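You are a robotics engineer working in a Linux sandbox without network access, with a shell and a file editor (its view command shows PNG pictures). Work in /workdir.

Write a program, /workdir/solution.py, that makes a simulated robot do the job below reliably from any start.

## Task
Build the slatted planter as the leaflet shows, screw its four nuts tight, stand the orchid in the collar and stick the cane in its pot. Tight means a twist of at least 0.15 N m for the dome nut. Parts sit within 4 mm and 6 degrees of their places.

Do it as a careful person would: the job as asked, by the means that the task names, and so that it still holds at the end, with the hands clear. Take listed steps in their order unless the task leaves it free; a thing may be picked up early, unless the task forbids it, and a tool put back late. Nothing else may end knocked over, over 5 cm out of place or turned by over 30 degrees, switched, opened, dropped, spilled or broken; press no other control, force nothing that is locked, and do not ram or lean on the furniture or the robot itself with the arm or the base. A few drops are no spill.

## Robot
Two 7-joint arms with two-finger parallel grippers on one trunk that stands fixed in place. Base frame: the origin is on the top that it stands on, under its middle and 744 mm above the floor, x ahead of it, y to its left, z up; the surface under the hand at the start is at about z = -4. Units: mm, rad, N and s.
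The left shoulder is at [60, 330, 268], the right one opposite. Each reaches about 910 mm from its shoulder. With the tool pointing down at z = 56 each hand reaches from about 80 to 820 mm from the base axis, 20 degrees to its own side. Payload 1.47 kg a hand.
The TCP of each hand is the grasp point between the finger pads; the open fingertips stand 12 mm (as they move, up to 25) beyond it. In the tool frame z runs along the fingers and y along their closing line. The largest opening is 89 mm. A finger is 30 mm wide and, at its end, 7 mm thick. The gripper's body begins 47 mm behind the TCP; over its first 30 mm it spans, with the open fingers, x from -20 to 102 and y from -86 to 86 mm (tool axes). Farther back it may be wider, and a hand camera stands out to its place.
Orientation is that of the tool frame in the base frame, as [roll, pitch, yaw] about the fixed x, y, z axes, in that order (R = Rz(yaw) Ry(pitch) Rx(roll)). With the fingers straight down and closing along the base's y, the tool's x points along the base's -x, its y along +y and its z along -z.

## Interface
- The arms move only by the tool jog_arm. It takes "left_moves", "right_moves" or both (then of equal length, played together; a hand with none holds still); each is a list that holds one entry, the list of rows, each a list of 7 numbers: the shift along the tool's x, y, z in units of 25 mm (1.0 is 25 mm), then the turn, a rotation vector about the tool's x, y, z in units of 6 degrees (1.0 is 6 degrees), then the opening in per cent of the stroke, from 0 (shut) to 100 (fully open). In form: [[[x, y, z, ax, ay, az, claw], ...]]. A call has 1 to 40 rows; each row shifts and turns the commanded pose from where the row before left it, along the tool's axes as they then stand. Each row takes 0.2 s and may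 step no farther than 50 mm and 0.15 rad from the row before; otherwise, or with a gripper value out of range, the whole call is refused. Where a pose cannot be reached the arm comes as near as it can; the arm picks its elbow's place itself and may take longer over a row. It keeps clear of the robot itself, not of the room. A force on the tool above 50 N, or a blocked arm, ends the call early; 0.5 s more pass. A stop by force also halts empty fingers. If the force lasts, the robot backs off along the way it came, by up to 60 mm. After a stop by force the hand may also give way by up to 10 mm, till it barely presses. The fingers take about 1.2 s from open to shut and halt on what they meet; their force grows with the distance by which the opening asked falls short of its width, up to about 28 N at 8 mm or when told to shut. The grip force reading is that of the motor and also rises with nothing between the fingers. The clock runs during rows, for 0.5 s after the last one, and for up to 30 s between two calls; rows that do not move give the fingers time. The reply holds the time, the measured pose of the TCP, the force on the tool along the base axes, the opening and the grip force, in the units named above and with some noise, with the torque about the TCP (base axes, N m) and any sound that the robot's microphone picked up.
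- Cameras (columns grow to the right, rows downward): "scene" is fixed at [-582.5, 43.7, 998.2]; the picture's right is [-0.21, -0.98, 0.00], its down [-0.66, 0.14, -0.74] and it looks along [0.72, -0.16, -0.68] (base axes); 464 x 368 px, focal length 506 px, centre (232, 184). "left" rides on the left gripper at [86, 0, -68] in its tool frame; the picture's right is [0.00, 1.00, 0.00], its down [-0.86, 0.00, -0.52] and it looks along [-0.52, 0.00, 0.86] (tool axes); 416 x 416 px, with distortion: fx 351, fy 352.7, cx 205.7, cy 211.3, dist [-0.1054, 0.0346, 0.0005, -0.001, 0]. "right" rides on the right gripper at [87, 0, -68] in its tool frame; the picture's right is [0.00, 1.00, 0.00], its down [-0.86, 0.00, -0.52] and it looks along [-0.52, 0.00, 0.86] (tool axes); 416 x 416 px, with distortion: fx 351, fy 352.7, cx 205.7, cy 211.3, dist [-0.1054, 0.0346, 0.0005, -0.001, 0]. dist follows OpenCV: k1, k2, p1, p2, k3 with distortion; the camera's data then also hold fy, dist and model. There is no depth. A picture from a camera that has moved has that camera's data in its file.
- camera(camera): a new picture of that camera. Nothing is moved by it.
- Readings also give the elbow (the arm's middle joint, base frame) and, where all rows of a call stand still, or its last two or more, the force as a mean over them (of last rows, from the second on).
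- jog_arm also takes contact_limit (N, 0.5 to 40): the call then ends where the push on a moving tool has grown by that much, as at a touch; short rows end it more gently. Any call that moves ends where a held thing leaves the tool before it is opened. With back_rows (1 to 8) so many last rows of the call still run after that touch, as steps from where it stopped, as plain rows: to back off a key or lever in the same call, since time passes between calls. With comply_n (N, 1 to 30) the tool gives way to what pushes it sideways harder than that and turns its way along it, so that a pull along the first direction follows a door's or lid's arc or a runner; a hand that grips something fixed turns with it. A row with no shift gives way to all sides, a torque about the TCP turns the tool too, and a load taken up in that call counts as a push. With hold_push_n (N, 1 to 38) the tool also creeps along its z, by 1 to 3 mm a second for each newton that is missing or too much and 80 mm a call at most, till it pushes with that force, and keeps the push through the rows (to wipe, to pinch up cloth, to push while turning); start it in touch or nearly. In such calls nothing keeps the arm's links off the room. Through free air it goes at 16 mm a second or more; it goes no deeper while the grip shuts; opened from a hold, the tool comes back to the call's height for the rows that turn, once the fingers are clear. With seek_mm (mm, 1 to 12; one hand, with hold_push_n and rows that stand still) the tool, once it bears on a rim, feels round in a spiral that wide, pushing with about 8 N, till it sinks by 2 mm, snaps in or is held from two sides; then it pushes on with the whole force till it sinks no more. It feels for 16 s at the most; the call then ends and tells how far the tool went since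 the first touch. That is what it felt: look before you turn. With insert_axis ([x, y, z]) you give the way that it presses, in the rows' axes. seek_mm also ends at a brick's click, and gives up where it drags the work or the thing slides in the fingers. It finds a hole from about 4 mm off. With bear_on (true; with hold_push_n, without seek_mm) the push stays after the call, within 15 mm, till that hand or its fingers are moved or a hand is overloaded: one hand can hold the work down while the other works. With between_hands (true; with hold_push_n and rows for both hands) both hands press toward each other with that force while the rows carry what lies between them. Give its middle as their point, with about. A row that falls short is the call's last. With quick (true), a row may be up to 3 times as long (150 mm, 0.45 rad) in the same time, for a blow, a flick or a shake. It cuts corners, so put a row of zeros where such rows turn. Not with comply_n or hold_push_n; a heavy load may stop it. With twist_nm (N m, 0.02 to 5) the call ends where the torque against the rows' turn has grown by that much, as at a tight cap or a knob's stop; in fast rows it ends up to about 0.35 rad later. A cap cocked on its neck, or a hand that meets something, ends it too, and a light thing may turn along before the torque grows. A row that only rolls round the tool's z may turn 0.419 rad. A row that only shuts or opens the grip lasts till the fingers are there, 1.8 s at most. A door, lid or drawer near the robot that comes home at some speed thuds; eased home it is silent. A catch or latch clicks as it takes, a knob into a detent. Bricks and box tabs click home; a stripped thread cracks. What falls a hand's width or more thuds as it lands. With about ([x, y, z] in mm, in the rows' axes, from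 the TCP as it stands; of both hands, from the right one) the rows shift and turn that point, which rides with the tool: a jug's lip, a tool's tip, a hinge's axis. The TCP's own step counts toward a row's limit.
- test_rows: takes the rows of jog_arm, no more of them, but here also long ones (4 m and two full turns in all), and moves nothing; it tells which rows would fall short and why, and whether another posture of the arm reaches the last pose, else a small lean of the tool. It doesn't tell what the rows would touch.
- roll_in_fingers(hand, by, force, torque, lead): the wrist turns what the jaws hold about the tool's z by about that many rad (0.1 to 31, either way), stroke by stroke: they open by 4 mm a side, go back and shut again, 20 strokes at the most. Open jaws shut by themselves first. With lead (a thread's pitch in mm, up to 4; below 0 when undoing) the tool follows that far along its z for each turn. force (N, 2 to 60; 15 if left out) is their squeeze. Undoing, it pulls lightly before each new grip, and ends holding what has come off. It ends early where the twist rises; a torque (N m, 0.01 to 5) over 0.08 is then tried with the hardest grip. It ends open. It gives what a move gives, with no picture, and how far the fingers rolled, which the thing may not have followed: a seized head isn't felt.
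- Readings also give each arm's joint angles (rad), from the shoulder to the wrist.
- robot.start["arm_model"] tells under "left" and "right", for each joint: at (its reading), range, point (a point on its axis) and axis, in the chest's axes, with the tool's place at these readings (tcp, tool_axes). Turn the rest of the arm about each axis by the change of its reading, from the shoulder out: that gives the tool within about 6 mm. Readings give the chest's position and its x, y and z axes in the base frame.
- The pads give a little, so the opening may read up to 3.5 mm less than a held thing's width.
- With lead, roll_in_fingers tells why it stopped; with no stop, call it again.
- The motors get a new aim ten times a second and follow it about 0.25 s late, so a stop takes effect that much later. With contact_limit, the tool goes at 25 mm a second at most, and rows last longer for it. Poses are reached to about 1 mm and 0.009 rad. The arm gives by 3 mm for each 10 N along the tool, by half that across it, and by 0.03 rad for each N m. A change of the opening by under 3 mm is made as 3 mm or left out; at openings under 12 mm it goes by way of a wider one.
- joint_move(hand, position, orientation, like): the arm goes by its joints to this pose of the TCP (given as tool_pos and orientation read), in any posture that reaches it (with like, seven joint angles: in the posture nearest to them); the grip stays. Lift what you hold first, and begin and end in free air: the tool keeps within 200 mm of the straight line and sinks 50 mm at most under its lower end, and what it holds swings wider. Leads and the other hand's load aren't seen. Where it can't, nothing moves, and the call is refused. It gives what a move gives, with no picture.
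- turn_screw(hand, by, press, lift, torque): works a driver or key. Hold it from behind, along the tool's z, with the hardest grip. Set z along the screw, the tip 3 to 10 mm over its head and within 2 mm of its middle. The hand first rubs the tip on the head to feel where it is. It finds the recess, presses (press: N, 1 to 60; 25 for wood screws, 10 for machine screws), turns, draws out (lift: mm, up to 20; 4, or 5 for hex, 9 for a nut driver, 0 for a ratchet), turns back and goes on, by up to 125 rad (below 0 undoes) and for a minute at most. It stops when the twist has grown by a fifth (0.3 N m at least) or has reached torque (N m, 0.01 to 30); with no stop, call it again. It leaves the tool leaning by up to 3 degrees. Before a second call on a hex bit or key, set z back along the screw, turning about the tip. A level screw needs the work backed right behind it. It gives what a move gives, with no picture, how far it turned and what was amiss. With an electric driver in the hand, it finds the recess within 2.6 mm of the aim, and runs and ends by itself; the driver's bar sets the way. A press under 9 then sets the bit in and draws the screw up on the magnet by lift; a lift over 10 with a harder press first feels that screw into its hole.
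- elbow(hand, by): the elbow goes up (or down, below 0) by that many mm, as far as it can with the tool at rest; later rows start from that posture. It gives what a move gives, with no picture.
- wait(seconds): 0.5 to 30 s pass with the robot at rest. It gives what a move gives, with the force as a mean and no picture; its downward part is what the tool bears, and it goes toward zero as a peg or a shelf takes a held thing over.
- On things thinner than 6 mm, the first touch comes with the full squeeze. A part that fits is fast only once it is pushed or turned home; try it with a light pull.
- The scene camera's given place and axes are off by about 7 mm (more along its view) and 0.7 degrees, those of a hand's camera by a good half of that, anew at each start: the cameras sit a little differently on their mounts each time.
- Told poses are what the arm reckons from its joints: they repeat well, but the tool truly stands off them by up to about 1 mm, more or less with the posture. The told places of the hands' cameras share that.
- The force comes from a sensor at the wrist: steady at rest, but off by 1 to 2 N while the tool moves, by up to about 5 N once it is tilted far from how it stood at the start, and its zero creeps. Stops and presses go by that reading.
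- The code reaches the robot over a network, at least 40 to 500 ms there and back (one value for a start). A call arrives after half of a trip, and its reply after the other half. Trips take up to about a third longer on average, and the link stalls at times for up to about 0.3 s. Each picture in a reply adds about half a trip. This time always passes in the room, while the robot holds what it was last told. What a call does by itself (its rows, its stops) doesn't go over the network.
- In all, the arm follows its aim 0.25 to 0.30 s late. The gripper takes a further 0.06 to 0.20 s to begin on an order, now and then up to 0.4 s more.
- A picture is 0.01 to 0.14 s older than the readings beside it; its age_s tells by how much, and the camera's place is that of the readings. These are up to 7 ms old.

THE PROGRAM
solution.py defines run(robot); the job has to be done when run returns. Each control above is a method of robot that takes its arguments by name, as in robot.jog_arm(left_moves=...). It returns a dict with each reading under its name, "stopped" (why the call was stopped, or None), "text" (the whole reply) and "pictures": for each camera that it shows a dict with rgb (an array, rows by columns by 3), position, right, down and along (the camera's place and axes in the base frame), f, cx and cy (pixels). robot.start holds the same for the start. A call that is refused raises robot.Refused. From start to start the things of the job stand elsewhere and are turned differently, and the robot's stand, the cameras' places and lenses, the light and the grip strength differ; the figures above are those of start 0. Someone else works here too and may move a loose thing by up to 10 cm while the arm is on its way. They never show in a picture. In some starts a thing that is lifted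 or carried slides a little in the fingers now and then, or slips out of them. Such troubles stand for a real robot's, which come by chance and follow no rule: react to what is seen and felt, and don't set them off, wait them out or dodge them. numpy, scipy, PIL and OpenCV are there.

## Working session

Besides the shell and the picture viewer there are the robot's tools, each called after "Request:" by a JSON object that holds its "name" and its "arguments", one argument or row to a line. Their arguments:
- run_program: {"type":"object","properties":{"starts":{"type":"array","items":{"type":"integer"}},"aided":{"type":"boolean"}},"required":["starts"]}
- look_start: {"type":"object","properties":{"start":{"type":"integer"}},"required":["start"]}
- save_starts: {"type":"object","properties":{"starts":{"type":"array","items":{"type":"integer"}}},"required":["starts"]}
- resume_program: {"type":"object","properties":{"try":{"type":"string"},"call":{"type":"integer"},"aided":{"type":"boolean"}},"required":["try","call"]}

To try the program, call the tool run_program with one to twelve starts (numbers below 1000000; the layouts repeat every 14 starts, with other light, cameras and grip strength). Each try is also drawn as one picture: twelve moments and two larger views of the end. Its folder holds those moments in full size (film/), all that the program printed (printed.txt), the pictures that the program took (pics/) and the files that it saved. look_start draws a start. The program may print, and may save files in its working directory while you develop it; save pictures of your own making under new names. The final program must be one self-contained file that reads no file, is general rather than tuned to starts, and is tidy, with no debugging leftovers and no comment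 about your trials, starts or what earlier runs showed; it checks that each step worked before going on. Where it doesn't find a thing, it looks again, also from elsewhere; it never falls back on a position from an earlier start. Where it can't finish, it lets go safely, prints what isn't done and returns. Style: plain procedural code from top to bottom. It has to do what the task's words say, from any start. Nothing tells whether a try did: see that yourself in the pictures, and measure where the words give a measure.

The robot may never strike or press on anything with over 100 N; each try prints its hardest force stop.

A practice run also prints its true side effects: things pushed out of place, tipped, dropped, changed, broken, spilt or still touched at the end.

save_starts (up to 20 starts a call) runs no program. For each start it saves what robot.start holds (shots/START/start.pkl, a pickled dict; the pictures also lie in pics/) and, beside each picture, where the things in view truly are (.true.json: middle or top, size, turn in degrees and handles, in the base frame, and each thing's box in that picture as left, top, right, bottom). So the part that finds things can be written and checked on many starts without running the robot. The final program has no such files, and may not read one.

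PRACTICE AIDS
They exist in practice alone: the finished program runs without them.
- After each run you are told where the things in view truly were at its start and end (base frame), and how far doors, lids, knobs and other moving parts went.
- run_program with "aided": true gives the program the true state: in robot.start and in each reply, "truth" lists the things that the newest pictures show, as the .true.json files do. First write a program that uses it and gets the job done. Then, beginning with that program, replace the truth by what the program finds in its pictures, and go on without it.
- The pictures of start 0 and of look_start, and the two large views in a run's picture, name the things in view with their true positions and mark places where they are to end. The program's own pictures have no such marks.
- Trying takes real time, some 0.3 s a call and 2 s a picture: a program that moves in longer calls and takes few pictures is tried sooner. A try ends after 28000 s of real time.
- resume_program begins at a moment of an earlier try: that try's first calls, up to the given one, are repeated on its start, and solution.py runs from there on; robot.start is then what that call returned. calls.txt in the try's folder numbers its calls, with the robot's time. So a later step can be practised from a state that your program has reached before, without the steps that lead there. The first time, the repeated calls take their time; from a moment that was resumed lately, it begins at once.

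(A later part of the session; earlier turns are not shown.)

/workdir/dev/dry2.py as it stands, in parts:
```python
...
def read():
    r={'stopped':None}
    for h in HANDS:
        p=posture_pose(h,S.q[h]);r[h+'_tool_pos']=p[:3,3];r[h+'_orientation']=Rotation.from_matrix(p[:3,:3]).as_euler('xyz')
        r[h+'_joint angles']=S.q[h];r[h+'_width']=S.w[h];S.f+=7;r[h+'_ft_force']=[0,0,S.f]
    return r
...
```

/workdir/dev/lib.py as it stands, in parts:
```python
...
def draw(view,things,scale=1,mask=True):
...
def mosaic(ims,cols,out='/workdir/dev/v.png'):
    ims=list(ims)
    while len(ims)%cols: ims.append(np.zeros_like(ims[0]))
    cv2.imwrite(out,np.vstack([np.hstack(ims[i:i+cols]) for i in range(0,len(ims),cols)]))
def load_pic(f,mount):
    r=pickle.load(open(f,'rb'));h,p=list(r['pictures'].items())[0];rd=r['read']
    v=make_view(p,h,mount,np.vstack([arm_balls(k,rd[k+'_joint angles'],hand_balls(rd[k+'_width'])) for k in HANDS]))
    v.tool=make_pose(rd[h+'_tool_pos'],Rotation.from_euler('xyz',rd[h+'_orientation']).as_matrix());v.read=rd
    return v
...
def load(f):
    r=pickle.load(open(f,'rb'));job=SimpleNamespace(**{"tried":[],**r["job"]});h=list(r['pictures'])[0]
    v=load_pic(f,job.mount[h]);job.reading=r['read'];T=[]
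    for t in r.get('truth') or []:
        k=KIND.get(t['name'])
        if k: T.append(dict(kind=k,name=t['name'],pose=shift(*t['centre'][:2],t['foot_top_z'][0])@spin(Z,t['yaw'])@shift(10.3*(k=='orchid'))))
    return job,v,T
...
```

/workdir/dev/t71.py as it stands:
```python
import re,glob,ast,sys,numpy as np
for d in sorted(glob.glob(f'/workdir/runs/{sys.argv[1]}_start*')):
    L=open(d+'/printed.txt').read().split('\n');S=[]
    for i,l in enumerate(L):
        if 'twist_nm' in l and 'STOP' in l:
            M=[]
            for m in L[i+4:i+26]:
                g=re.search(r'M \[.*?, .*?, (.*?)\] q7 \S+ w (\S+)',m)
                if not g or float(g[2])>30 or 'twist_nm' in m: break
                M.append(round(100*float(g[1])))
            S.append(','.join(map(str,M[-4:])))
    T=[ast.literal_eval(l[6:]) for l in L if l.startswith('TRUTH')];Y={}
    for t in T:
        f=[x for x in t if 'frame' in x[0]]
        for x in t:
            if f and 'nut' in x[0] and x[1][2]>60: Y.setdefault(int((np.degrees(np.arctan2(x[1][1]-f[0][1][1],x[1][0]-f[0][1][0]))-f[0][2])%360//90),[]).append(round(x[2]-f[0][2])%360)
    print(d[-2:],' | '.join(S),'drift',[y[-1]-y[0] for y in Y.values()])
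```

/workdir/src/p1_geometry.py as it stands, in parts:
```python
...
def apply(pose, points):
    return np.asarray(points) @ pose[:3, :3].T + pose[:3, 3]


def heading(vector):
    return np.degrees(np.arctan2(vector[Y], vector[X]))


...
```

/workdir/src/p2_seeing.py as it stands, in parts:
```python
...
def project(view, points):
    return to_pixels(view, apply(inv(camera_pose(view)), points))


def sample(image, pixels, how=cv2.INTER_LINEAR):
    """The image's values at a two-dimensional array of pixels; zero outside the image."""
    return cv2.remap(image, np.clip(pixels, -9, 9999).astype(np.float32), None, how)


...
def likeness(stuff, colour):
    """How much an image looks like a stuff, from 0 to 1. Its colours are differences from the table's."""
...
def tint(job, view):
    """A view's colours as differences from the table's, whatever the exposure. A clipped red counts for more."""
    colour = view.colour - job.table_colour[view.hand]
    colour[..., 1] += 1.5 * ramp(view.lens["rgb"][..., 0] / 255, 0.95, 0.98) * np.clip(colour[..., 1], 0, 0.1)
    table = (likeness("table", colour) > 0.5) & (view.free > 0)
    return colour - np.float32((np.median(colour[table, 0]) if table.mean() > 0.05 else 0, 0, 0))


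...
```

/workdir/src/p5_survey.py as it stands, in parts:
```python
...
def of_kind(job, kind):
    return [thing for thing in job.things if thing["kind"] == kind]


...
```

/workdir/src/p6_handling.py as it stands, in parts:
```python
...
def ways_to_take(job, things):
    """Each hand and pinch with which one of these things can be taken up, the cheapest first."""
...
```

```bash
cd /workdir; cp -r src src_bak8; for d in runs/030_start*; do echo "== ${d#*start} $(grep -E '^(Trouble|CRASH|Not done|The planter)' $d/printed.txt | cut -c1-95 | uniq -c | tr '\n' ';')"; done; python3 dev/t71.py 030
```

```text
== 132       1 The planter is finished.;
== 76       1 Trouble with a slat of layer 1: stopped in row 6 (left hand): the held thing left the tool; the;      1 Trouble with a slat of layer 3: the slat does not go into its place;      1 The planter is finished.;
== 77       1 The planter is finished.;
== 78       1 The planter is finished.;
== 79       1 The planter is finished.;
== 80       1 The planter is finished.;
== 81       1 The planter is finished.;
== 83       1 The planter is finished.;
== 84       5 Trouble with a slat of layer 4: no slat is within reach;      1 Not done: a slat of layer 4, a slat of layer 5, a slat of layer 5, a nut, a nut, a nut, a nut, ;
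== 86       1 The planter is finished.;
== 88       1 The planter is finished.;
== 89       1 The planter is finished.;
32 14,16,19,23 | -9,2,18,21 | 17,19,19,25 | 12,17,19,23 drift [0, 1, 0, 0]
76 15,22,24,25 | 0,-4,8,25 | 17,6,20,26 | 14,16,20,25 drift [0, 0, 1, 0]
77 15,14,18,23 | 10,16,21,23 | 13,16,19,24 | 4,17,19,23 drift [1, 0, 0]
78 16,19,21,25 | 10,18,21,23 | 16,17,20,27 | -3,-11,5,23 drift [1, 0, 0]
79 21,22,25,27 | 3,-4,12,27 | 15,20,24 | 2,-3,13,21 drift [0, -1, 0, 0]
80 1,-7,11,31 | -1,-3,18,28 | 16,16,17,25 | -7,3,20,34 drift [0, 0, 0]
81 17,21,20,25 | 20,23,24,30 | 14,15,18,23 | 10,13,15,21 drift [0, 0, 0]
83 15,18,18,22 | 17,20,21,22 | 19,19,21,28 | -3,-10,8,23 drift [0, 0, 0]
84  drift []
86 19,18,20,27 | 8,19,18,24 | 17,21,22,25 | 15,18,21,23 drift [1, 0, 0, 0]
88 16,19,20,25 | 12,21,21,23 | 14,19,20,23 | 9,23,23,28 drift [0, 0, 1]
89 12,19,19,23 | 15,18,23,26 | 15,18,19,25 | 15,17,21,25 drift [0, 0, 0]
```

View /workdir/runs/030_start84/film.png

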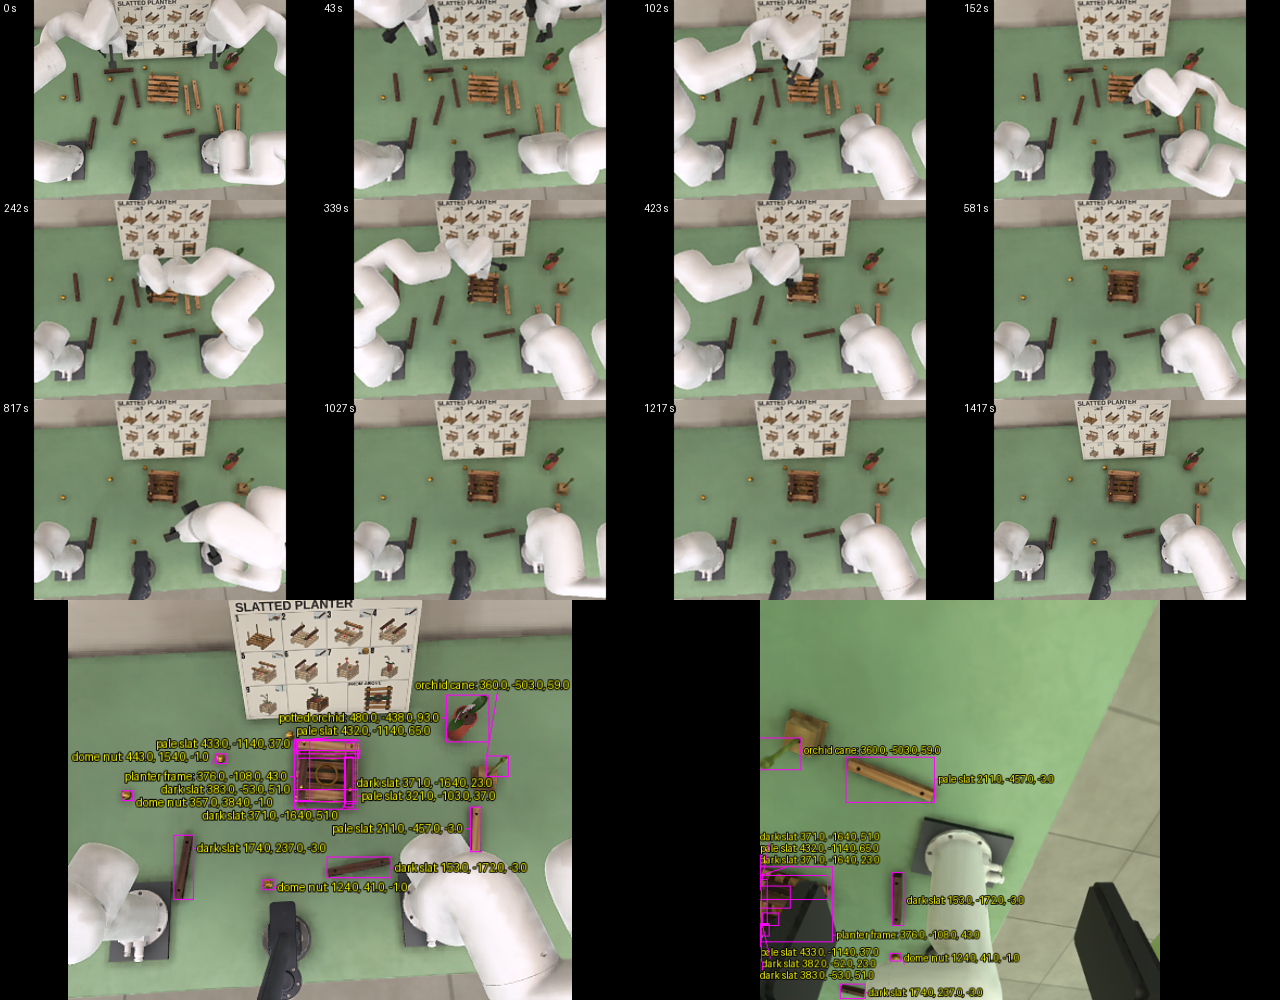

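```bash
cd /workdir && cat > dev/t87.py <<'E'
exec(open('/workdir/dev/lib.py').read())
for k in (1,8):
    job=SimpleNamespace(**pickle.load(open(f'runs/030_start84/state{k:02d}.pkl','rb'))[0])
    print(k,job.table,[(t['kind'],t['pose'][:2,3].round().tolist(),round(heading(t['pose'][:3,0])),t.get('pale'),np.round(t.get('shade',0),2)) for t in job.things])
print([k for k in of_kind(job,'slat')[0]])
for t in of_kind(job,'slat'): print(t['pose'][:2,3],len(ways_to_take(job,[t])))
E
python3 dev/t87.py; grep -n "pale" src/p5_survey.py
```

```text
1 -9.716009462613279 [('frame', [374.0, -107.0], 84, None, np.int64(0)), ('wall', [764.0, -119.0], 1, None, np.int64(0)), ('leaflet', [550.0, -122.0], 0, None, np.int64(0)), ('cane', [358.0, -504.0], 0, None, np.int64(0)), ('holder', [358.0, -504.0], 84, None, np.int64(0)), ('orchid', [486.0, -444.0], -52, None, np.int64(0)), ('slat', [487.0, 111.0], 93, False, np.int64(0)), ('slat', [280.0, 111.0], 165, False, np.int64(0)), ('slat', [340.0, -267.0], 3, True, np.int64(0)), ('slat', [316.0, -222.0], 0, True, np.int64(0)), ('slat', [364.0, 27.0], 9, False, np.int64(0)), ('slat', [409.0, 324.0], 9, False, np.int64(0)), ('slat', [172.0, 237.0], 174, False, np.int64(0)), ('slat', [208.0, -459.0], 171, False, np.int64(0)), ('slat', [151.0, -171.0], 99, False, np.int64(0)), ('slat', [214.0, -369.0], 3, True, np.int64(0)), ('nut', [445.0, 153.0], 0, None, np.int64(0)), ('nut', [499.0, -21.0], 0, None, np.int64(0)), ('nut', [124.0, 39.0], 0, None, np.int64(0)), ('nut', [358.0, 384.0], 0, None, np.int64(0))]
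8 -9.716009462613279 [('frame', [376.0, -108.0], 84, None, np.int64(0)), ('wall', [764.0, -119.0], 1, None, np.int64(0)), ('leaflet', [550.0, -122.0], 0, None, np.int64(0)), ('cane', [358.0, -504.0], 0, None, np.int64(0)), ('holder', [358.0, -504.0], 84, None, np.int64(0)), ('orchid', [486.0, -444.0], -52, None, np.int64(0)), ('slat', [172.0, 237.0], 174, False, np.int64(0)), ('slat', [208.0, -459.0], 171, False, np.int64(0)), ('slat', [151.0, -171.0], 99, False, np.int64(0)), ('nut', [445.0, 153.0], 0, None, np.int64(0)), ('nut', [499.0, -21.0], 0, None, np.int64(0)), ('nut', [124.0, 39.0], 0, None, np.int64(0)), ('nut', [358.0, 384.0], 0, None, np.int64(0))]
['kind', 'pose', 'score', 'pale']
[172. 237.] 28
[ 208. -459.] 24
[ 151. -171.] 39
66:def is_pale(job, views, slat):
69:    pale, dark = (level_map(job, views, masks, stuff, top, SLAT_HEIGHT).mean() for stuff in ("pale", "dark"))
70:    return bool(pale > dark)
102:        thing["pale"] = is_pale(job, views, thing)
```

```bash
cd /workdir && sed -n '1,11p;40,266p' src/p5_survey.py; sed -n '/^def stuff_masks/,/^def cue/p' src/p2_seeing.py | head -5; grep -n '^def ' src/p2_seeing.py
```

```text
# ---------------------------------------------------------------- looking round

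# For each kind: how many there are, the cell size of the maps in which they are sought, and a sure sighting's score.
STOCK = {"leaflet": (1, 8, 0.63), "frame": (1, 4, 0.42), "holder": (1, 4, 0.53), "orchid": (1, 4, 0.45),
         "slat": (10, 3, 0.5), "nut": (4, 3, 0.46), "cane": (1, 3, 0.64)}
STATIONS = [(350, 0), (350, -450), (350, 450), (700, -250), (700, 250), (50, -650), (50, 650), (550, -750), (550, 750),
            (900, 0), (100, 0), (200, -900), (200, 900)]
# How far a thing on the table may be from where it was sighted, in mm and in degrees.
ON_TABLE = {"frame": (4, 2), "holder": (3, 3), "orchid": (4, 4), "slat": (2.5, 2), "nut": (2.5, 10), "cane": (3, 2)}


            yield look(job, hand)


def sweep(job, hand, place):
    """Views all round a place, taken by turning the wrist above it."""
    outward = heading(place[:2] - SHOULDER[hand][:2])
    way = MIRROR[hand] * np.copysign(1, joints(job, hand)[6])
    return list(views_from(job, hand, [shift(*place[:2], 430) @ spin(Z, outward + way * degrees) @ DOWN
                                       for degrees in range(30, 360, 60)]))


def viewpoints(job, hand, point, distance, count, leans=(-12, 12, 36, 60, 75)):
    """Easy tool poses from which the camera faces a point, each as unlike the ones before as can be."""
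    stand_off = shift(0.517 * distance - 86, 0, 68 - 0.856 * distance)
    poses = [shift(*point) @ spin(Z, degrees) @ spin(Y, lean) @ DOWN @ stand_off
             for degrees in range(0, 360, 30) for lean in leans]
    poses = [pose for pose in poses if pose[X, 3] > 0]
    costs = np.array([free_posture(job, hand, pose)[0] + tilt(pose @ DOWN) / 60 for pose in poses])
    novelty = np.full(len(poses), 2.0)
    for _ in range(min(count, np.sum(costs < np.inf))):
        best = np.argmax(novelty - 0.5 * costs)
        costs[best] = np.inf
        novelty = np.minimum(novelty, [norm(step_between(pose, poses[best])[3:]) for pose in poses])
        yield poses[best]


def is_pale(job, views, slat):
    top = apply(slat["pose"], np.linspace((-45, 0, 0), (45, 0, 0), 19)[None])[..., :2]
    masks = [view.free for view in views]
    pale, dark = (level_map(job, views, masks, stuff, top, SLAT_HEIGHT).mean() for stuff in ("pale", "dark"))
    return bool(pale > dark)


def holds_cane(job, views, holder):
    grid, masks = make_grid(holder["pose"][:2, 3], 10, 1), [view.free for view in views]
    return np.mean([level_map(job, views, masks, "olive", grid, height).max() for height in range(50, 130, 10)]) > 0.5


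def sharpen(views, thing, spread):
    """Corrects a thing's pose by its edges in all views that show it well."""
    fits = [fit(view, thing, spread) for view in views]
    steps = [step_between(thing["pose"], pose) for pose, share in fits if share > 0.7]
    if steps:
        up = np.round(abs(thing["pose"][Z, :3]))
        thing["pose"] = thing["pose"] @ step_pose(np.median(steps, 0) * np.r_[1 - up, up])


def adopt(job, views, thing):
    """Adds a sighted thing to the known ones, with what belongs to it."""
    if thing["kind"] == "leaflet":
        thing["parts"] = [("sheet", spin(Y, 30))]
        sharpen(views, thing, (6, 10, 2, 0.1, 0.1, 1.5))
        job.things.append(find_wall(job, views, thing))
    elif thing["kind"] == "frame":
        job.frame, thing["parts"] = thing, job.built
    elif thing["kind"] == "holder" and (not job.cane_drawn or holds_cane(job, views, thing)):
        job.things.append({"kind": "cane", "pose": shift(*apply(thing["pose"], (0, 0, 3)))})
    elif thing["kind"] == "cane":
        thing["pose"] = thing["pose"] @ LYING
    elif thing["kind"] == "orchid":
        turn_orchid(job, views, thing, screens(job), 180)
    elif thing["kind"] == "slat":
        thing["pale"] = is_pale(job, views, thing)
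    job.things.append(thing)


def add_sighted(job, views, kinds):
    """Adopts the missing things of these kinds that the views surely show. Returns the places of doubtful ones."""
    doubtful = []
    for kind in kinds:
        _, cell, sure = STOCK[kind]
        wanted = missing(job, kind)
        if wanted > 0 and views:
            for thing in sightings(job, views, kind, np.array([250, 0]), 950, cell, screens(job))[:wanted]:
                if thing["score"] > sure:
                    adopt(job, views, thing)
                else:
                    doubtful.append(thing["pose"][:2, 3])
    return doubtful


def views_of(job, place, distance=480, count=2, leans=(-12, 12)):
    """Some views of a place on the table; as a rule from high enough to clear whatever may stand there."""
    for hand in sorted(HANDS, key=lambda each: abs(norm(place - SHOULDER[each][:2]) - 500)):
        park(job, OTHER[hand])
        set_fingers(job, hand, STROKE)
        views = list(views_from(job, hand, viewpoints(job, hand, (*place, job.table), distance, count, leans)))
        if views:
            return views
    return []


def search(job, kinds, views):
    """Looks at doubtful sightings, and at one station after another, till nothing of these kinds is missing."""
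    visited = []
    while True:
        places = [place for place in [*add_sighted(job, views, kinds), *np.array(STATIONS)]
                  if all(norm(place - other) > 120 for other in visited)]
        if not places or not any(missing(job, kind) > 0 for kind in kinds):
            return
        visited.append(places[0])
        views += views_of(job, places[0])


def still_there(job, views, thing):
    """Whether a thing need not be sought anew."""
    views = [view for view in views if shows(view, thing)]
    if thing["kind"] in ("frame", "orchid"):
        return any(locate(job, view, thing) for view in views) or thing is job.frame
    if thing["kind"] in ("slat", "nut"):
        return any(fit(view, thing, leeway(thing) / 2, screens(job, thing))[1] > 0.85 for view in views)
    return thing["kind"] in ("wall", "leaflet")


def take_stock(job, first):
    """Finds all loose parts anew, beginning at a place. Those that turn up somewhere else may have fallen."""
    views, places = [], [first, *(thing["pose"][:2, 3] for thing in job.things if thing["kind"] in ON_TABLE)]
    while places:
        views += views_of(job, places[0])
        places = [place for place in places if norm(place - places[0]) > 180]
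    steady = [thing for thing in job.things if not thing.get("fallen")]
    job.things = [thing for thing in steady if still_there(job, views, thing)]
    search(job, STOCK, views)
    for thing in of_kind(job, "slat") + of_kind(job, "nut"):
        thing["fallen"] = all(apart(thing["pose"], other["pose"]) > 12 for other in steady)


def examine(job, thing):
    """Looks from several sides at how a thing lies. If it has toppled, returns the poses from which it tips back."""
    views, others = views_of(job, thing["pose"][:2, 3], 230, 4, (-12, 0)), screens(job, thing)
    best = 0.5, thing["pose"], []
    for seen in sightings(job, views, thing["kind"], thing["pose"][:2, 3], 50, 1.5, others)[:1]:
        for attitudes, tipping in [([shift()], []), *FALLS[thing["kind"]]]:
            for trial in (dict(thing, pose=seen["pose"] @ attitude) for attitude in attitudes):
                sharpen(views, trial, leeway(trial))
                share = np.mean([fit(view, trial, leeway(trial) / 12, others)[1] for view in views])
                if share > best[0]:
                    best = share, trial["pose"], tipping
    _, thing["pose"], tipping = best
    return tipping


def calibrate(job, hand):
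    """Finds how the camera truly sits on a hand, and the table's height, from unlike views of the frame."""
    park(job, OTHER[hand])
    frame, matches = job.frame, []
    others = screens(job, frame)
    for view in views_from(job, hand, list(viewpoints(job, hand, apply(frame["pose"], (0, 0, 40)), 300, 7))):
        for seen in sightings(job, [view], "frame", frame["pose"][:2, 3], 130, 3, [])[:1]:
            for spread in ((3, 3, 5, 0.5, 0.5, 1.5), (1, 1, 2, 0.5, 0.5, 0.5)):
                seen["pose"], share = fit(view, seen, spread, others)
            if seen["pose"][:3, X] @ frame["pose"][:3, X] < 0:
                seen["pose"] = seen["pose"] @ spin(Z, 180)
            if share > 0.6:
                matches.append(match_edges(view, seen, others, 2))
                frame["pose"] = seen["pose"]
    if len(matches) < 3:
        raise RuntimeError(f"the {hand} camera did not see the frame well")
    step = np.zeros(12)
    for tolerance in (20, 2, 0.5):
        step = adjust(matches, frame["pose"], np.repeat((10, 0.02, 5, 0.01), 3), tolerance, step)
    pose = frame["pose"] @ step_pose(step[:6])
    if np.median([np.median(abs(misfit(match, pose, step[6:]))) for match in matches]) > 1:
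        raise RuntimeError("the views of the frame do not agree")
    job.mount[hand] += step[6:]
    job.table = pose[Z, 3]
    frame["pose"] = levelled(pose)


def colours_ahead(view):
    """The colours that a view shows on the table ahead of the robot."""
    pixels = project(view, np.dstack([make_grid((300, 0), 150, 6) * (1, 2.2), np.zeros((51, 51))]))
    return sample(view.colour, pixels)[sample(view.free, pixels) > 0]


def survey(job):
    """Finds the room and the parts, and calibrates both hands' cameras. Each new try looks from nearer the robot."""
    job.things, views, places = [], [], dict(job.lookouts)
    for hand in HANDS:
        job.lookouts[hand] = (places[hand] + (300, -200 * MIRROR[hand])) / 2
        set_fingers(job, hand, STROKE)
        glide(job, hand, shift(z=430 - job.aim[hand][Z, 3]) @ job.aim[hand])
    for hand in sorted(HANDS, key=lambda each: abs(places[each][Y])):
        own = sweep(job, hand, np.minimum(places[hand], (470 if views else 400, np.inf)))
        colours = [colour for view in own for colour in colours_ahead(view)]
        if not colours:
            raise RuntimeError(f"the {hand} camera did not see the table")
        job.table_colour[hand] = np.median(colours, 0)
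        views += own
        job.things = []
        add_sighted(job, views, ["leaflet"])
    if missing(job, "leaflet"):
        raise RuntimeError("the leaflet was not found")
    search(job, ["frame", "holder", "orchid"], views)
    if missing(job, "frame"):
        raise RuntimeError("the frame was not found")
    for hand in sorted(HANDS, key=lambda each: -norm(job.frame["pose"][:3, 3] - SHOULDER[each])):
        calibrate(job, hand)
    job.things = [job.frame]
    search(job, STOCK, views)


def guesses(job, view, thing, others):
    """Poses, with their spreads, at which a view may show a thing: where it was, near there, and farther off."""
    spread = leeway(thing)
    if thing is job.frame:
        yield thing["pose"], spread / 4
    yield thing["pose"], spread
    for reach in () if toppled(thing) else (25, 130):
        for seen in sightings(job, [view], thing["kind"], thing["pose"][:2, 3], reach, 2.5, others)[:3]:
            if thing["kind"] == "nut":
                seen["pose"][:3, :3] = thing["pose"][:3, :3]
            yield seen["pose"] @ spin(Z, 180 * (seen["pose"][:3, X] @ thing["pose"][:3, X] < 0)), spread


def best_fit(view, thing, trials, others, enough):
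    """The best fit for some trials, each a pose and a spread. They are only made till one fits well enough."""
    best = None, -1.0
    for guess, spread in trials:
        pose, share = fit(view, dict(thing, pose=guess), spread, others)
        if share > best[1] + 0.03:
            best = pose, share
        if share > enough:
            break
    return best


3:def make_view(picture, hand, mount, robot_balls):
22:def camera_pose(view):
26:def to_pixels(view, points):
39:def project(view, points):
43:def sample(image, pixels, how=cv2.INTER_LINEAR):
48:def blank(mask, pixels):
52:def shows(view, thing):
57:def unhidden(view, things):
69:def likeness(stuff, colour):
90:def tint(job, view):
98:def level_map(job, views, masks, stuff, grid, height):
112:def make_grid(centre, reach, cell):
117:def cue(stuff, weight, height, half_x, half_y, corner=0, middles=((0, 0),), border=None):
148:def fitted(job, kind):
153:def frame_looks(layers):
164:def sightings(job, views, kind, centre, reach, cell, known):
189:def find_wall(job, views, leaflet):
200:def turn_orchid(job, views, orchid, known, leeway):
```

```bash
cd /workdir && sed -n '3,20p;43,111p' src/p2_seeing.py; cat > dev/t88.py <<'E'
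exec(open('/workdir/dev/lib.py').read())
run='030_start84'
st,n=pickle.load(open(f'runs/{run}/state01.pkl','rb'));job=SimpleNamespace(**st)
slat=[t for t in of_kind(job,'slat') if t['pose'][1,3]<-440][0];ims=[]
for f in sorted(glob.glob(f'runs/{run}/v*.pkl')):
    if int(f[-8:-4])>n: break
    h=list(pickle.load(open(f,'rb'))['pictures'])[0];v=load_pic(f,np.zeros(6))
    top=apply(slat['pose'],np.linspace((-45,0,14),(45,0,14),19)[None]);u=project(v,top);fr=sample(v.free,u)
    if fr.mean()>.2:
        c=sample(v.colour,u)*tint(job,v);print(f[-9:],h,fr.mean(),np.median(c[0],0),[likeness(s,c).mean().round(2) for s in('pale','dark')],tint(job,v));ims.append(draw(v,[slat]))
mosaic(ims[:6],3)
E
python3 dev/t88.py
```

```text
def make_view(picture, hand, mount, robot_balls):
    """A picture prepared for measuring. The mount corrects the told place of the camera."""
    smooth = cv2.GaussianBlur(picture["rgb"].astype(np.float32), (0, 0), 0.7) + 4
    red, green, blue = np.moveaxis(np.log(smooth), -1, 0)
    r, g, b = np.moveaxis(smooth, -1, 0) / np.sqrt(4 * cv2.GaussianBlur(smooth.mean(2), (0, 0), 12))
    axes = Rotation.from_matrix(np.column_stack([picture["right"], picture["down"], picture["along"]]))
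    view = SimpleNamespace(hand=hand, lens=picture, mount=mount, told=make_pose(picture["position"], axes.as_matrix()),
                           colour=np.dstack([green, red - green, green - blue]),
                           contrast=np.dstack([(r + g + b) / 3, 2 * (r - g), g - b]),
                           free=np.ones(green.shape, np.uint8))
    balls = moved(inv(camera_pose(view)), robot_balls)
    balls = balls[(balls[:, Z] > balls[:, 3] + 5) & (norm(balls[:, :2], axis=1) < balls[:, Z] + balls[:, 3])]
    angles = np.arange(0, 2 * np.pi, 0.5)
    circle = np.column_stack([np.cos(angles), np.sin(angles), 0 * angles])
    for ball in balls:
        blank(view.free, to_pixels(view, ball[:3] + circle * (1.15 * ball[3] + 1.5)))
    return view

def sample(image, pixels, how=cv2.INTER_LINEAR):
    """The image's values at a two-dimensional array of pixels; zero outside the image."""
    return cv2.remap(image, np.clip(pixels, -9, 9999).astype(np.float32), None, how)


def blank(mask, pixels):
    cv2.fillConvexPoly(mask, cv2.convexHull(np.round(np.clip(pixels, -1e4, 1e4)).astype(np.int32)), 0)


def shows(view, thing):
    """Whether the middle of a thing lies in the free part of a picture."""
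    return sample(view.free, project(view, apply(thing["pose"], [[BOUNDS[thing["kind"]][0]]]))).all()


def unhidden(view, things):
    """The mask of the pixels that show neither the robot nor one of these things."""
    mask = view.free.copy()
    for thing in members(things):
        for points in apply(inv(camera_pose(view)) @ thing["pose"], corners(SOLIDS[thing["kind"]])):
            if points[:, Z].min() > 10:
                blank(mask, to_pixels(view, points))
    return mask


# ---------------------------------------------------------------- finding things by colour and shape

def likeness(stuff, colour):
    """How much an image looks like a stuff, from 0 to 1. Its colours are differences from the table's."""
    light, red, yellow = np.moveaxis(colour, -1, 0)
    table = ramp(abs(red), 0.1, 0.05) * ramp(abs(yellow), 0.18, 0.11) * ramp(light, -1.1, -0.8)
    wood = ramp(red + 0.4 * yellow, 0.12, 0.24)
    pale = wood * ramp(light - red, -0.85, -0.55)
    if stuff in ("ink", "bare"):
        darker = cv2.morphologyEx(cv2.GaussianBlur(light, (0, 0), 2), cv2.MORPH_BLACKHAT, np.ones((61, 61)))
        return ramp(darker, 0.12, 0.3) if stuff == "ink" else ramp(darker, 0.3, 0.12)
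    if stuff == "olive":
        streak = cv2.morphologyEx(yellow, cv2.MORPH_TOPHAT, np.ones((19, 19)))
        return ramp(np.minimum(streak - 0.04, yellow), 0.07, 0.17) * ramp(red, 0.25, 0.15)
    if stuff == "edge":
        blurred = cv2.GaussianBlur(colour * np.float32((0.5, 1, 1)), (0, 0), 1.5)
        return ramp(norm(cv2.morphologyEx(blurred, cv2.MORPH_GRADIENT, np.ones((5, 5))), axis=2), 0.03, 0.15)
    return {"table": table, "wood": wood, "pale": pale, "dark": wood - pale,
            "petal": (1 - table) * (1 - wood) * ramp(light, -0.9, -0.4),
            "brass": ramp(yellow + 0.3 * red, 0.12, 0.26) * ramp(yellow - 0.6 * red, -0.05, 0.05) * ramp(red, 0, 0.08),
            "leaf": ramp(red + 0.2 * light, -0.04, -0.16)}[stuff]


def tint(job, view):
    """A view's colours as differences from the table's, whatever the exposure. A clipped red counts for more."""
    colour = view.colour - job.table_colour[view.hand]
    colour[..., 1] += 1.5 * ramp(view.lens["rgb"][..., 0] / 255, 0.95, 0.98) * np.clip(colour[..., 1], 0, 0.1)
    table = (likeness("table", colour) > 0.5) & (view.free > 0)
    return colour - np.float32((np.median(colour[table, 0]) if table.mean() > 0.05 else 0, 0, 0))


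def level_map(job, views, masks, stuff, grid, height):
    """How well a stuff at this height over a grid of table points would agree with the views."""
    points = np.dstack([grid, np.broadcast_to(job.table + height, grid.shape[:2])])
    total, weights = np.full(grid.shape[:2], 0.003), np.full(grid.shape[:2], 0.01)
    for view, mask in zip(views, masks):
        local = apply(inv(camera_pose(view)), points).astype(np.float32)
        layers = np.dstack([likeness(stuff, tint(job, view)) * mask, mask])
        seen = sample(layers.astype(np.float32), to_pixels(view, local))
        weight = 500**2 / (local**2).sum(-1)
        total += weight * seen[..., 0]
        weights += weight * seen[..., 1]
    return (total / weights).astype(np.float32)

Traceback (most recent call last):
  File "/workdir/dev/t88.py", line 10, in <module>
    c=sample(v.colour,u)*tint(job,v);print(f[-9:],h,fr.mean(),np.median(c[0],0),[likeness(s,c).mean().round(2) for s in('pale','dark')],tint(job,v));ims.append(draw(v,[slat]))
      ~~~~~~~~~~~~~~~~~~^~~~~~~~~~~~
ValueError: operands could not be broadcast together with shapes (1,19,3) (416,416,3) 
```

View /workdir/dev/v.png

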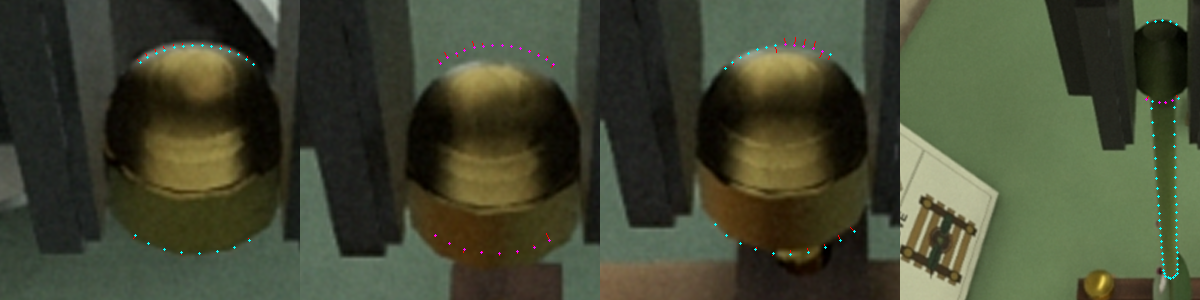

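```bash
cd /workdir && sed -i 's/c=sample(v.colour,u)\*tint(job,v)/c=sample(tint(job,v).astype(np.float32),u)/; s/,tint(job,v));ims/);ims/' dev/t88.py && python3 dev/t88.py
```

```text
v0012.pkl left 1.0 [-0.52  0.45  0.14] [np.float32(0.0), np.float32(1.0)]
v0014.pkl left 0.47368421052631576 [-1.    0.13 -0.09] [np.float32(0.0), np.float32(0.29)]
v0018.pkl right 1.0 [-0.22  0.49  0.18] [np.float32(0.52), np.float32(0.48)]
v0020.pkl right 1.0 [-0.29  0.48  0.17] [np.float32(0.27), np.float32(0.73)]
v0022.pkl right 1.0 [-0.2   0.48  0.16] [np.float32(0.6), np.float32(0.4)]
v0033.pkl left 0.8947368421052632 [-0.89  0.47  0.23] [np.float32(0.0), np.float32(1.0)]
v0046.pkl right 0.2631578947368421 [-1.18  0.14 -0.14] [np.float32(0.16), np.float32(0.1)]
v0058.pkl right 1.0 [0.19 0.18 0.02] [np.float32(0.53), np.float32(0.0)]
```

View /workdir/dev/v.png

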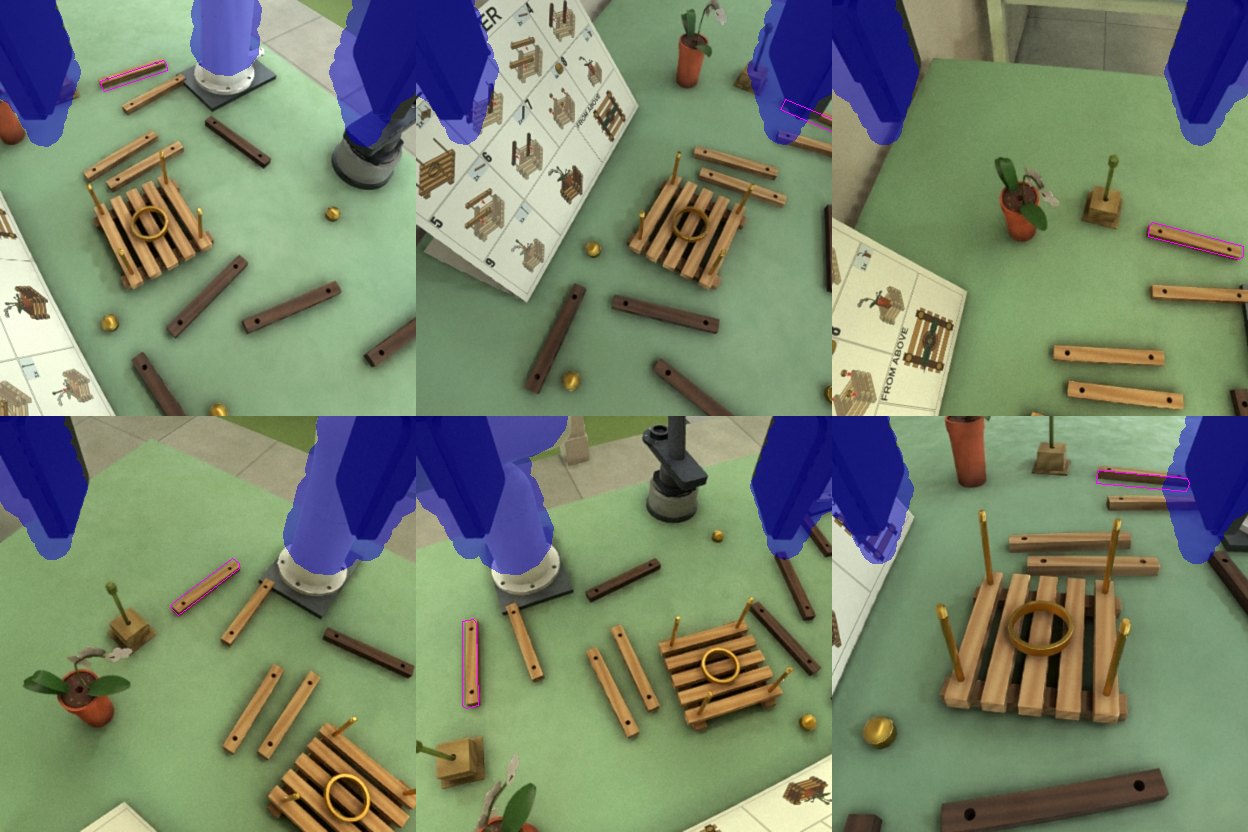

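```bash
cd /workdir; wc -l src/*.py; sed -n 1,175p src/p5_survey.py
```

```text
  330 src/p1_geometry.py
  216 src/p2_seeing.py
  132 src/p3_fitting.py
  219 src/p4_moving.py
  304 src/p5_survey.py
  350 src/p6_handling.py
  398 src/p7_job.py
 1949 total
# ---------------------------------------------------------------- looking round

# For each kind: how many there are, the cell size of the maps in which they are sought, and a sure sighting's score.
STOCK = {"leaflet": (1, 8, 0.63), "frame": (1, 4, 0.42), "holder": (1, 4, 0.53), "orchid": (1, 4, 0.45),
         "slat": (10, 3, 0.5), "nut": (4, 3, 0.46), "cane": (1, 3, 0.64)}
STATIONS = [(350, 0), (350, -450), (350, 450), (700, -250), (700, 250), (50, -650), (50, 650), (550, -750), (550, 750),
            (900, 0), (100, 0), (200, -900), (200, 900)]
# How far a thing on the table may be from where it was sighted, in mm and in degrees.
ON_TABLE = {"frame": (4, 2), "holder": (3, 3), "orchid": (4, 4), "slat": (2.5, 2), "nut": (2.5, 10), "cane": (3, 2)}


def leeway(thing):
    """The spread of a sighted thing's pose, along and about its own axes."""
    (along, about), up = ON_TABLE[thing["kind"]], abs(thing["pose"][Z, :3])
    return np.r_[along + (1 - along) * up, (0.1 + about * up) * (1, 1, thing["kind"] not in ("nut", "cane"))]


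def of_kind(job, kind):
    return [thing for thing in job.things if thing["kind"] == kind]


def missing(job, kind):
    return STOCK[kind][0] - len(of_kind(job, kind)) - len(fitted(job, kind))


def screens(job, without=None):
    """The things that may hide others."""
    return [thing for thing in obstacles(job, without) if thing["kind"] != "table"]


def views_from(job, hand, poses):
    """Takes a picture from each of these tool poses that the arm can get to."""
    for pose in poses:
        cost, posture = free_posture(job, hand, pose)
        try:
            arrived = cost < np.inf and travel(job, hand, posture)
        except job.robot.Refused:
            continue
        if arrived:
            yield look(job, hand)


def sweep(job, hand, place):
    """Views all round a place, taken by turning the wrist above it."""
    outward = heading(place[:2] - SHOULDER[hand][:2])
    way = MIRROR[hand] * np.copysign(1, joints(job, hand)[6])
    return list(views_from(job, hand, [shift(*place[:2], 430) @ spin(Z, outward + way * degrees) @ DOWN
                                       for degrees in range(30, 360, 60)]))


def viewpoints(job, hand, point, distance, count, leans=(-12, 12, 36, 60, 75)):
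    """Easy tool poses from which the camera faces a point, each as unlike the ones before as can be."""
    stand_off = shift(0.517 * distance - 86, 0, 68 - 0.856 * distance)
    poses = [shift(*point) @ spin(Z, degrees) @ spin(Y, lean) @ DOWN @ stand_off
             for degrees in range(0, 360, 30) for lean in leans]
    poses = [pose for pose in poses if pose[X, 3] > 0]
    costs = np.array([free_posture(job, hand, pose)[0] + tilt(pose @ DOWN) / 60 for pose in poses])
    novelty = np.full(len(poses), 2.0)
    for _ in range(min(count, np.sum(costs < np.inf))):
        best = np.argmax(novelty - 0.5 * costs)
        costs[best] = np.inf
        novelty = np.minimum(novelty, [norm(step_between(pose, poses[best])[3:]) for pose in poses])
        yield poses[best]


def is_pale(job, views, slat):
    top = apply(slat["pose"], np.linspace((-45, 0, 0), (45, 0, 0), 19)[None])[..., :2]
    masks = [view.free for view in views]
    pale, dark = (level_map(job, views, masks, stuff, top, SLAT_HEIGHT).mean() for stuff in ("pale", "dark"))
    return bool(pale > dark)


def holds_cane(job, views, holder):
    grid, masks = make_grid(holder["pose"][:2, 3], 10, 1), [view.free for view in views]
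    return np.mean([level_map(job, views, masks, "olive", grid, height).max() for height in range(50, 130, 10)]) > 0.5


def sharpen(views, thing, spread):
    """Corrects a thing's pose by its edges in all views that show it well."""
    fits = [fit(view, thing, spread) for view in views]
    steps = [step_between(thing["pose"], pose) for pose, share in fits if share > 0.7]
    if steps:
        up = np.round(abs(thing["pose"][Z, :3]))
        thing["pose"] = thing["pose"] @ step_pose(np.median(steps, 0) * np.r_[1 - up, up])


def adopt(job, views, thing):
    """Adds a sighted thing to the known ones, with what belongs to it."""
    if thing["kind"] == "leaflet":
        thing["parts"] = [("sheet", spin(Y, 30))]
        sharpen(views, thing, (6, 10, 2, 0.1, 0.1, 1.5))
        job.things.append(find_wall(job, views, thing))
    elif thing["kind"] == "frame":
        job.frame, thing["parts"] = thing, job.built
    elif thing["kind"] == "holder" and (not job.cane_drawn or holds_cane(job, views, thing)):
        job.things.append({"kind": "cane", "pose": shift(*apply(thing["pose"], (0, 0, 3)))})
    elif thing["kind"] == "cane":
        thing["pose"] = thing["pose"] @ LYING
    elif thing["kind"] == "orchid":
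        turn_orchid(job, views, thing, screens(job), 180)
    elif thing["kind"] == "slat":
        thing["pale"] = is_pale(job, views, thing)
    job.things.append(thing)


def add_sighted(job, views, kinds):
    """Adopts the missing things of these kinds that the views surely show. Returns the places of doubtful ones."""
    doubtful = []
    for kind in kinds:
        _, cell, sure = STOCK[kind]
        wanted = missing(job, kind)
        if wanted > 0 and views:
            for thing in sightings(job, views, kind, np.array([250, 0]), 950, cell, screens(job))[:wanted]:
                if thing["score"] > sure:
                    adopt(job, views, thing)
                else:
                    doubtful.append(thing["pose"][:2, 3])
    return doubtful


def views_of(job, place, distance=480, count=2, leans=(-12, 12)):
    """Some views of a place on the table; as a rule from high enough to clear whatever may stand there."""
    for hand in sorted(HANDS, key=lambda each: abs(norm(place - SHOULDER[each][:2]) - 500)):
        park(job, OTHER[hand])
        set_fingers(job, hand, STROKE)
        views = list(views_from(job, hand, viewpoints(job, hand, (*place, job.table), distance, count, leans)))
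        if views:
            return views
    return []


def search(job, kinds, views):
    """Looks at doubtful sightings, and at one station after another, till nothing of these kinds is missing."""
    visited = []
    while True:
        places = [place for place in [*add_sighted(job, views, kinds), *np.array(STATIONS)]
                  if all(norm(place - other) > 120 for other in visited)]
        if not places or not any(missing(job, kind) > 0 for kind in kinds):
            return
        visited.append(places[0])
        views += views_of(job, places[0])


def still_there(job, views, thing):
    """Whether a thing need not be sought anew."""
    views = [view for view in views if shows(view, thing)]
    if thing["kind"] in ("frame", "orchid"):
        return any(locate(job, view, thing) for view in views) or thing is job.frame
    if thing["kind"] in ("slat", "nut"):
        return any(fit(view, thing, leeway(thing) / 2, screens(job, thing))[1] > 0.85 for view in views)
    return thing["kind"] in ("wall", "leaflet")


def take_stock(job, first):
    """Finds all loose parts anew, beginning at a place. Those that turn up somewhere else may have fallen."""
    views, places = [], [first, *(thing["pose"][:2, 3] for thing in job.things if thing["kind"] in ON_TABLE)]
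    while places:
        views += views_of(job, places[0])
        places = [place for place in places if norm(place - places[0]) > 180]
    steady = [thing for thing in job.things if not thing.get("fallen")]
    job.things = [thing for thing in steady if still_there(job, views, thing)]
    search(job, STOCK, views)
    for thing in of_kind(job, "slat") + of_kind(job, "nut"):
        thing["fallen"] = all(apart(thing["pose"], other["pose"]) > 12 for other in steady)


def examine(job, thing):
    """Looks from several sides at how a thing lies. If it has toppled, returns the poses from which it tips back."""
    views, others = views_of(job, thing["pose"][:2, 3], 230, 4, (-12, 0)), screens(job, thing)
    best = 0.5, thing["pose"], []
    for seen in sightings(job, views, thing["kind"], thing["pose"][:2, 3], 50, 1.5, others)[:1]:
        for attitudes, tipping in [([shift()], []), *FALLS[thing["kind"]]]:
            for trial in (dict(thing, pose=seen["pose"] @ attitude) for attitude in attitudes):
                sharpen(views, trial, leeway(trial))
                share = np.mean([fit(view, trial, leeway(trial) / 12, others)[1] for view in views])
```

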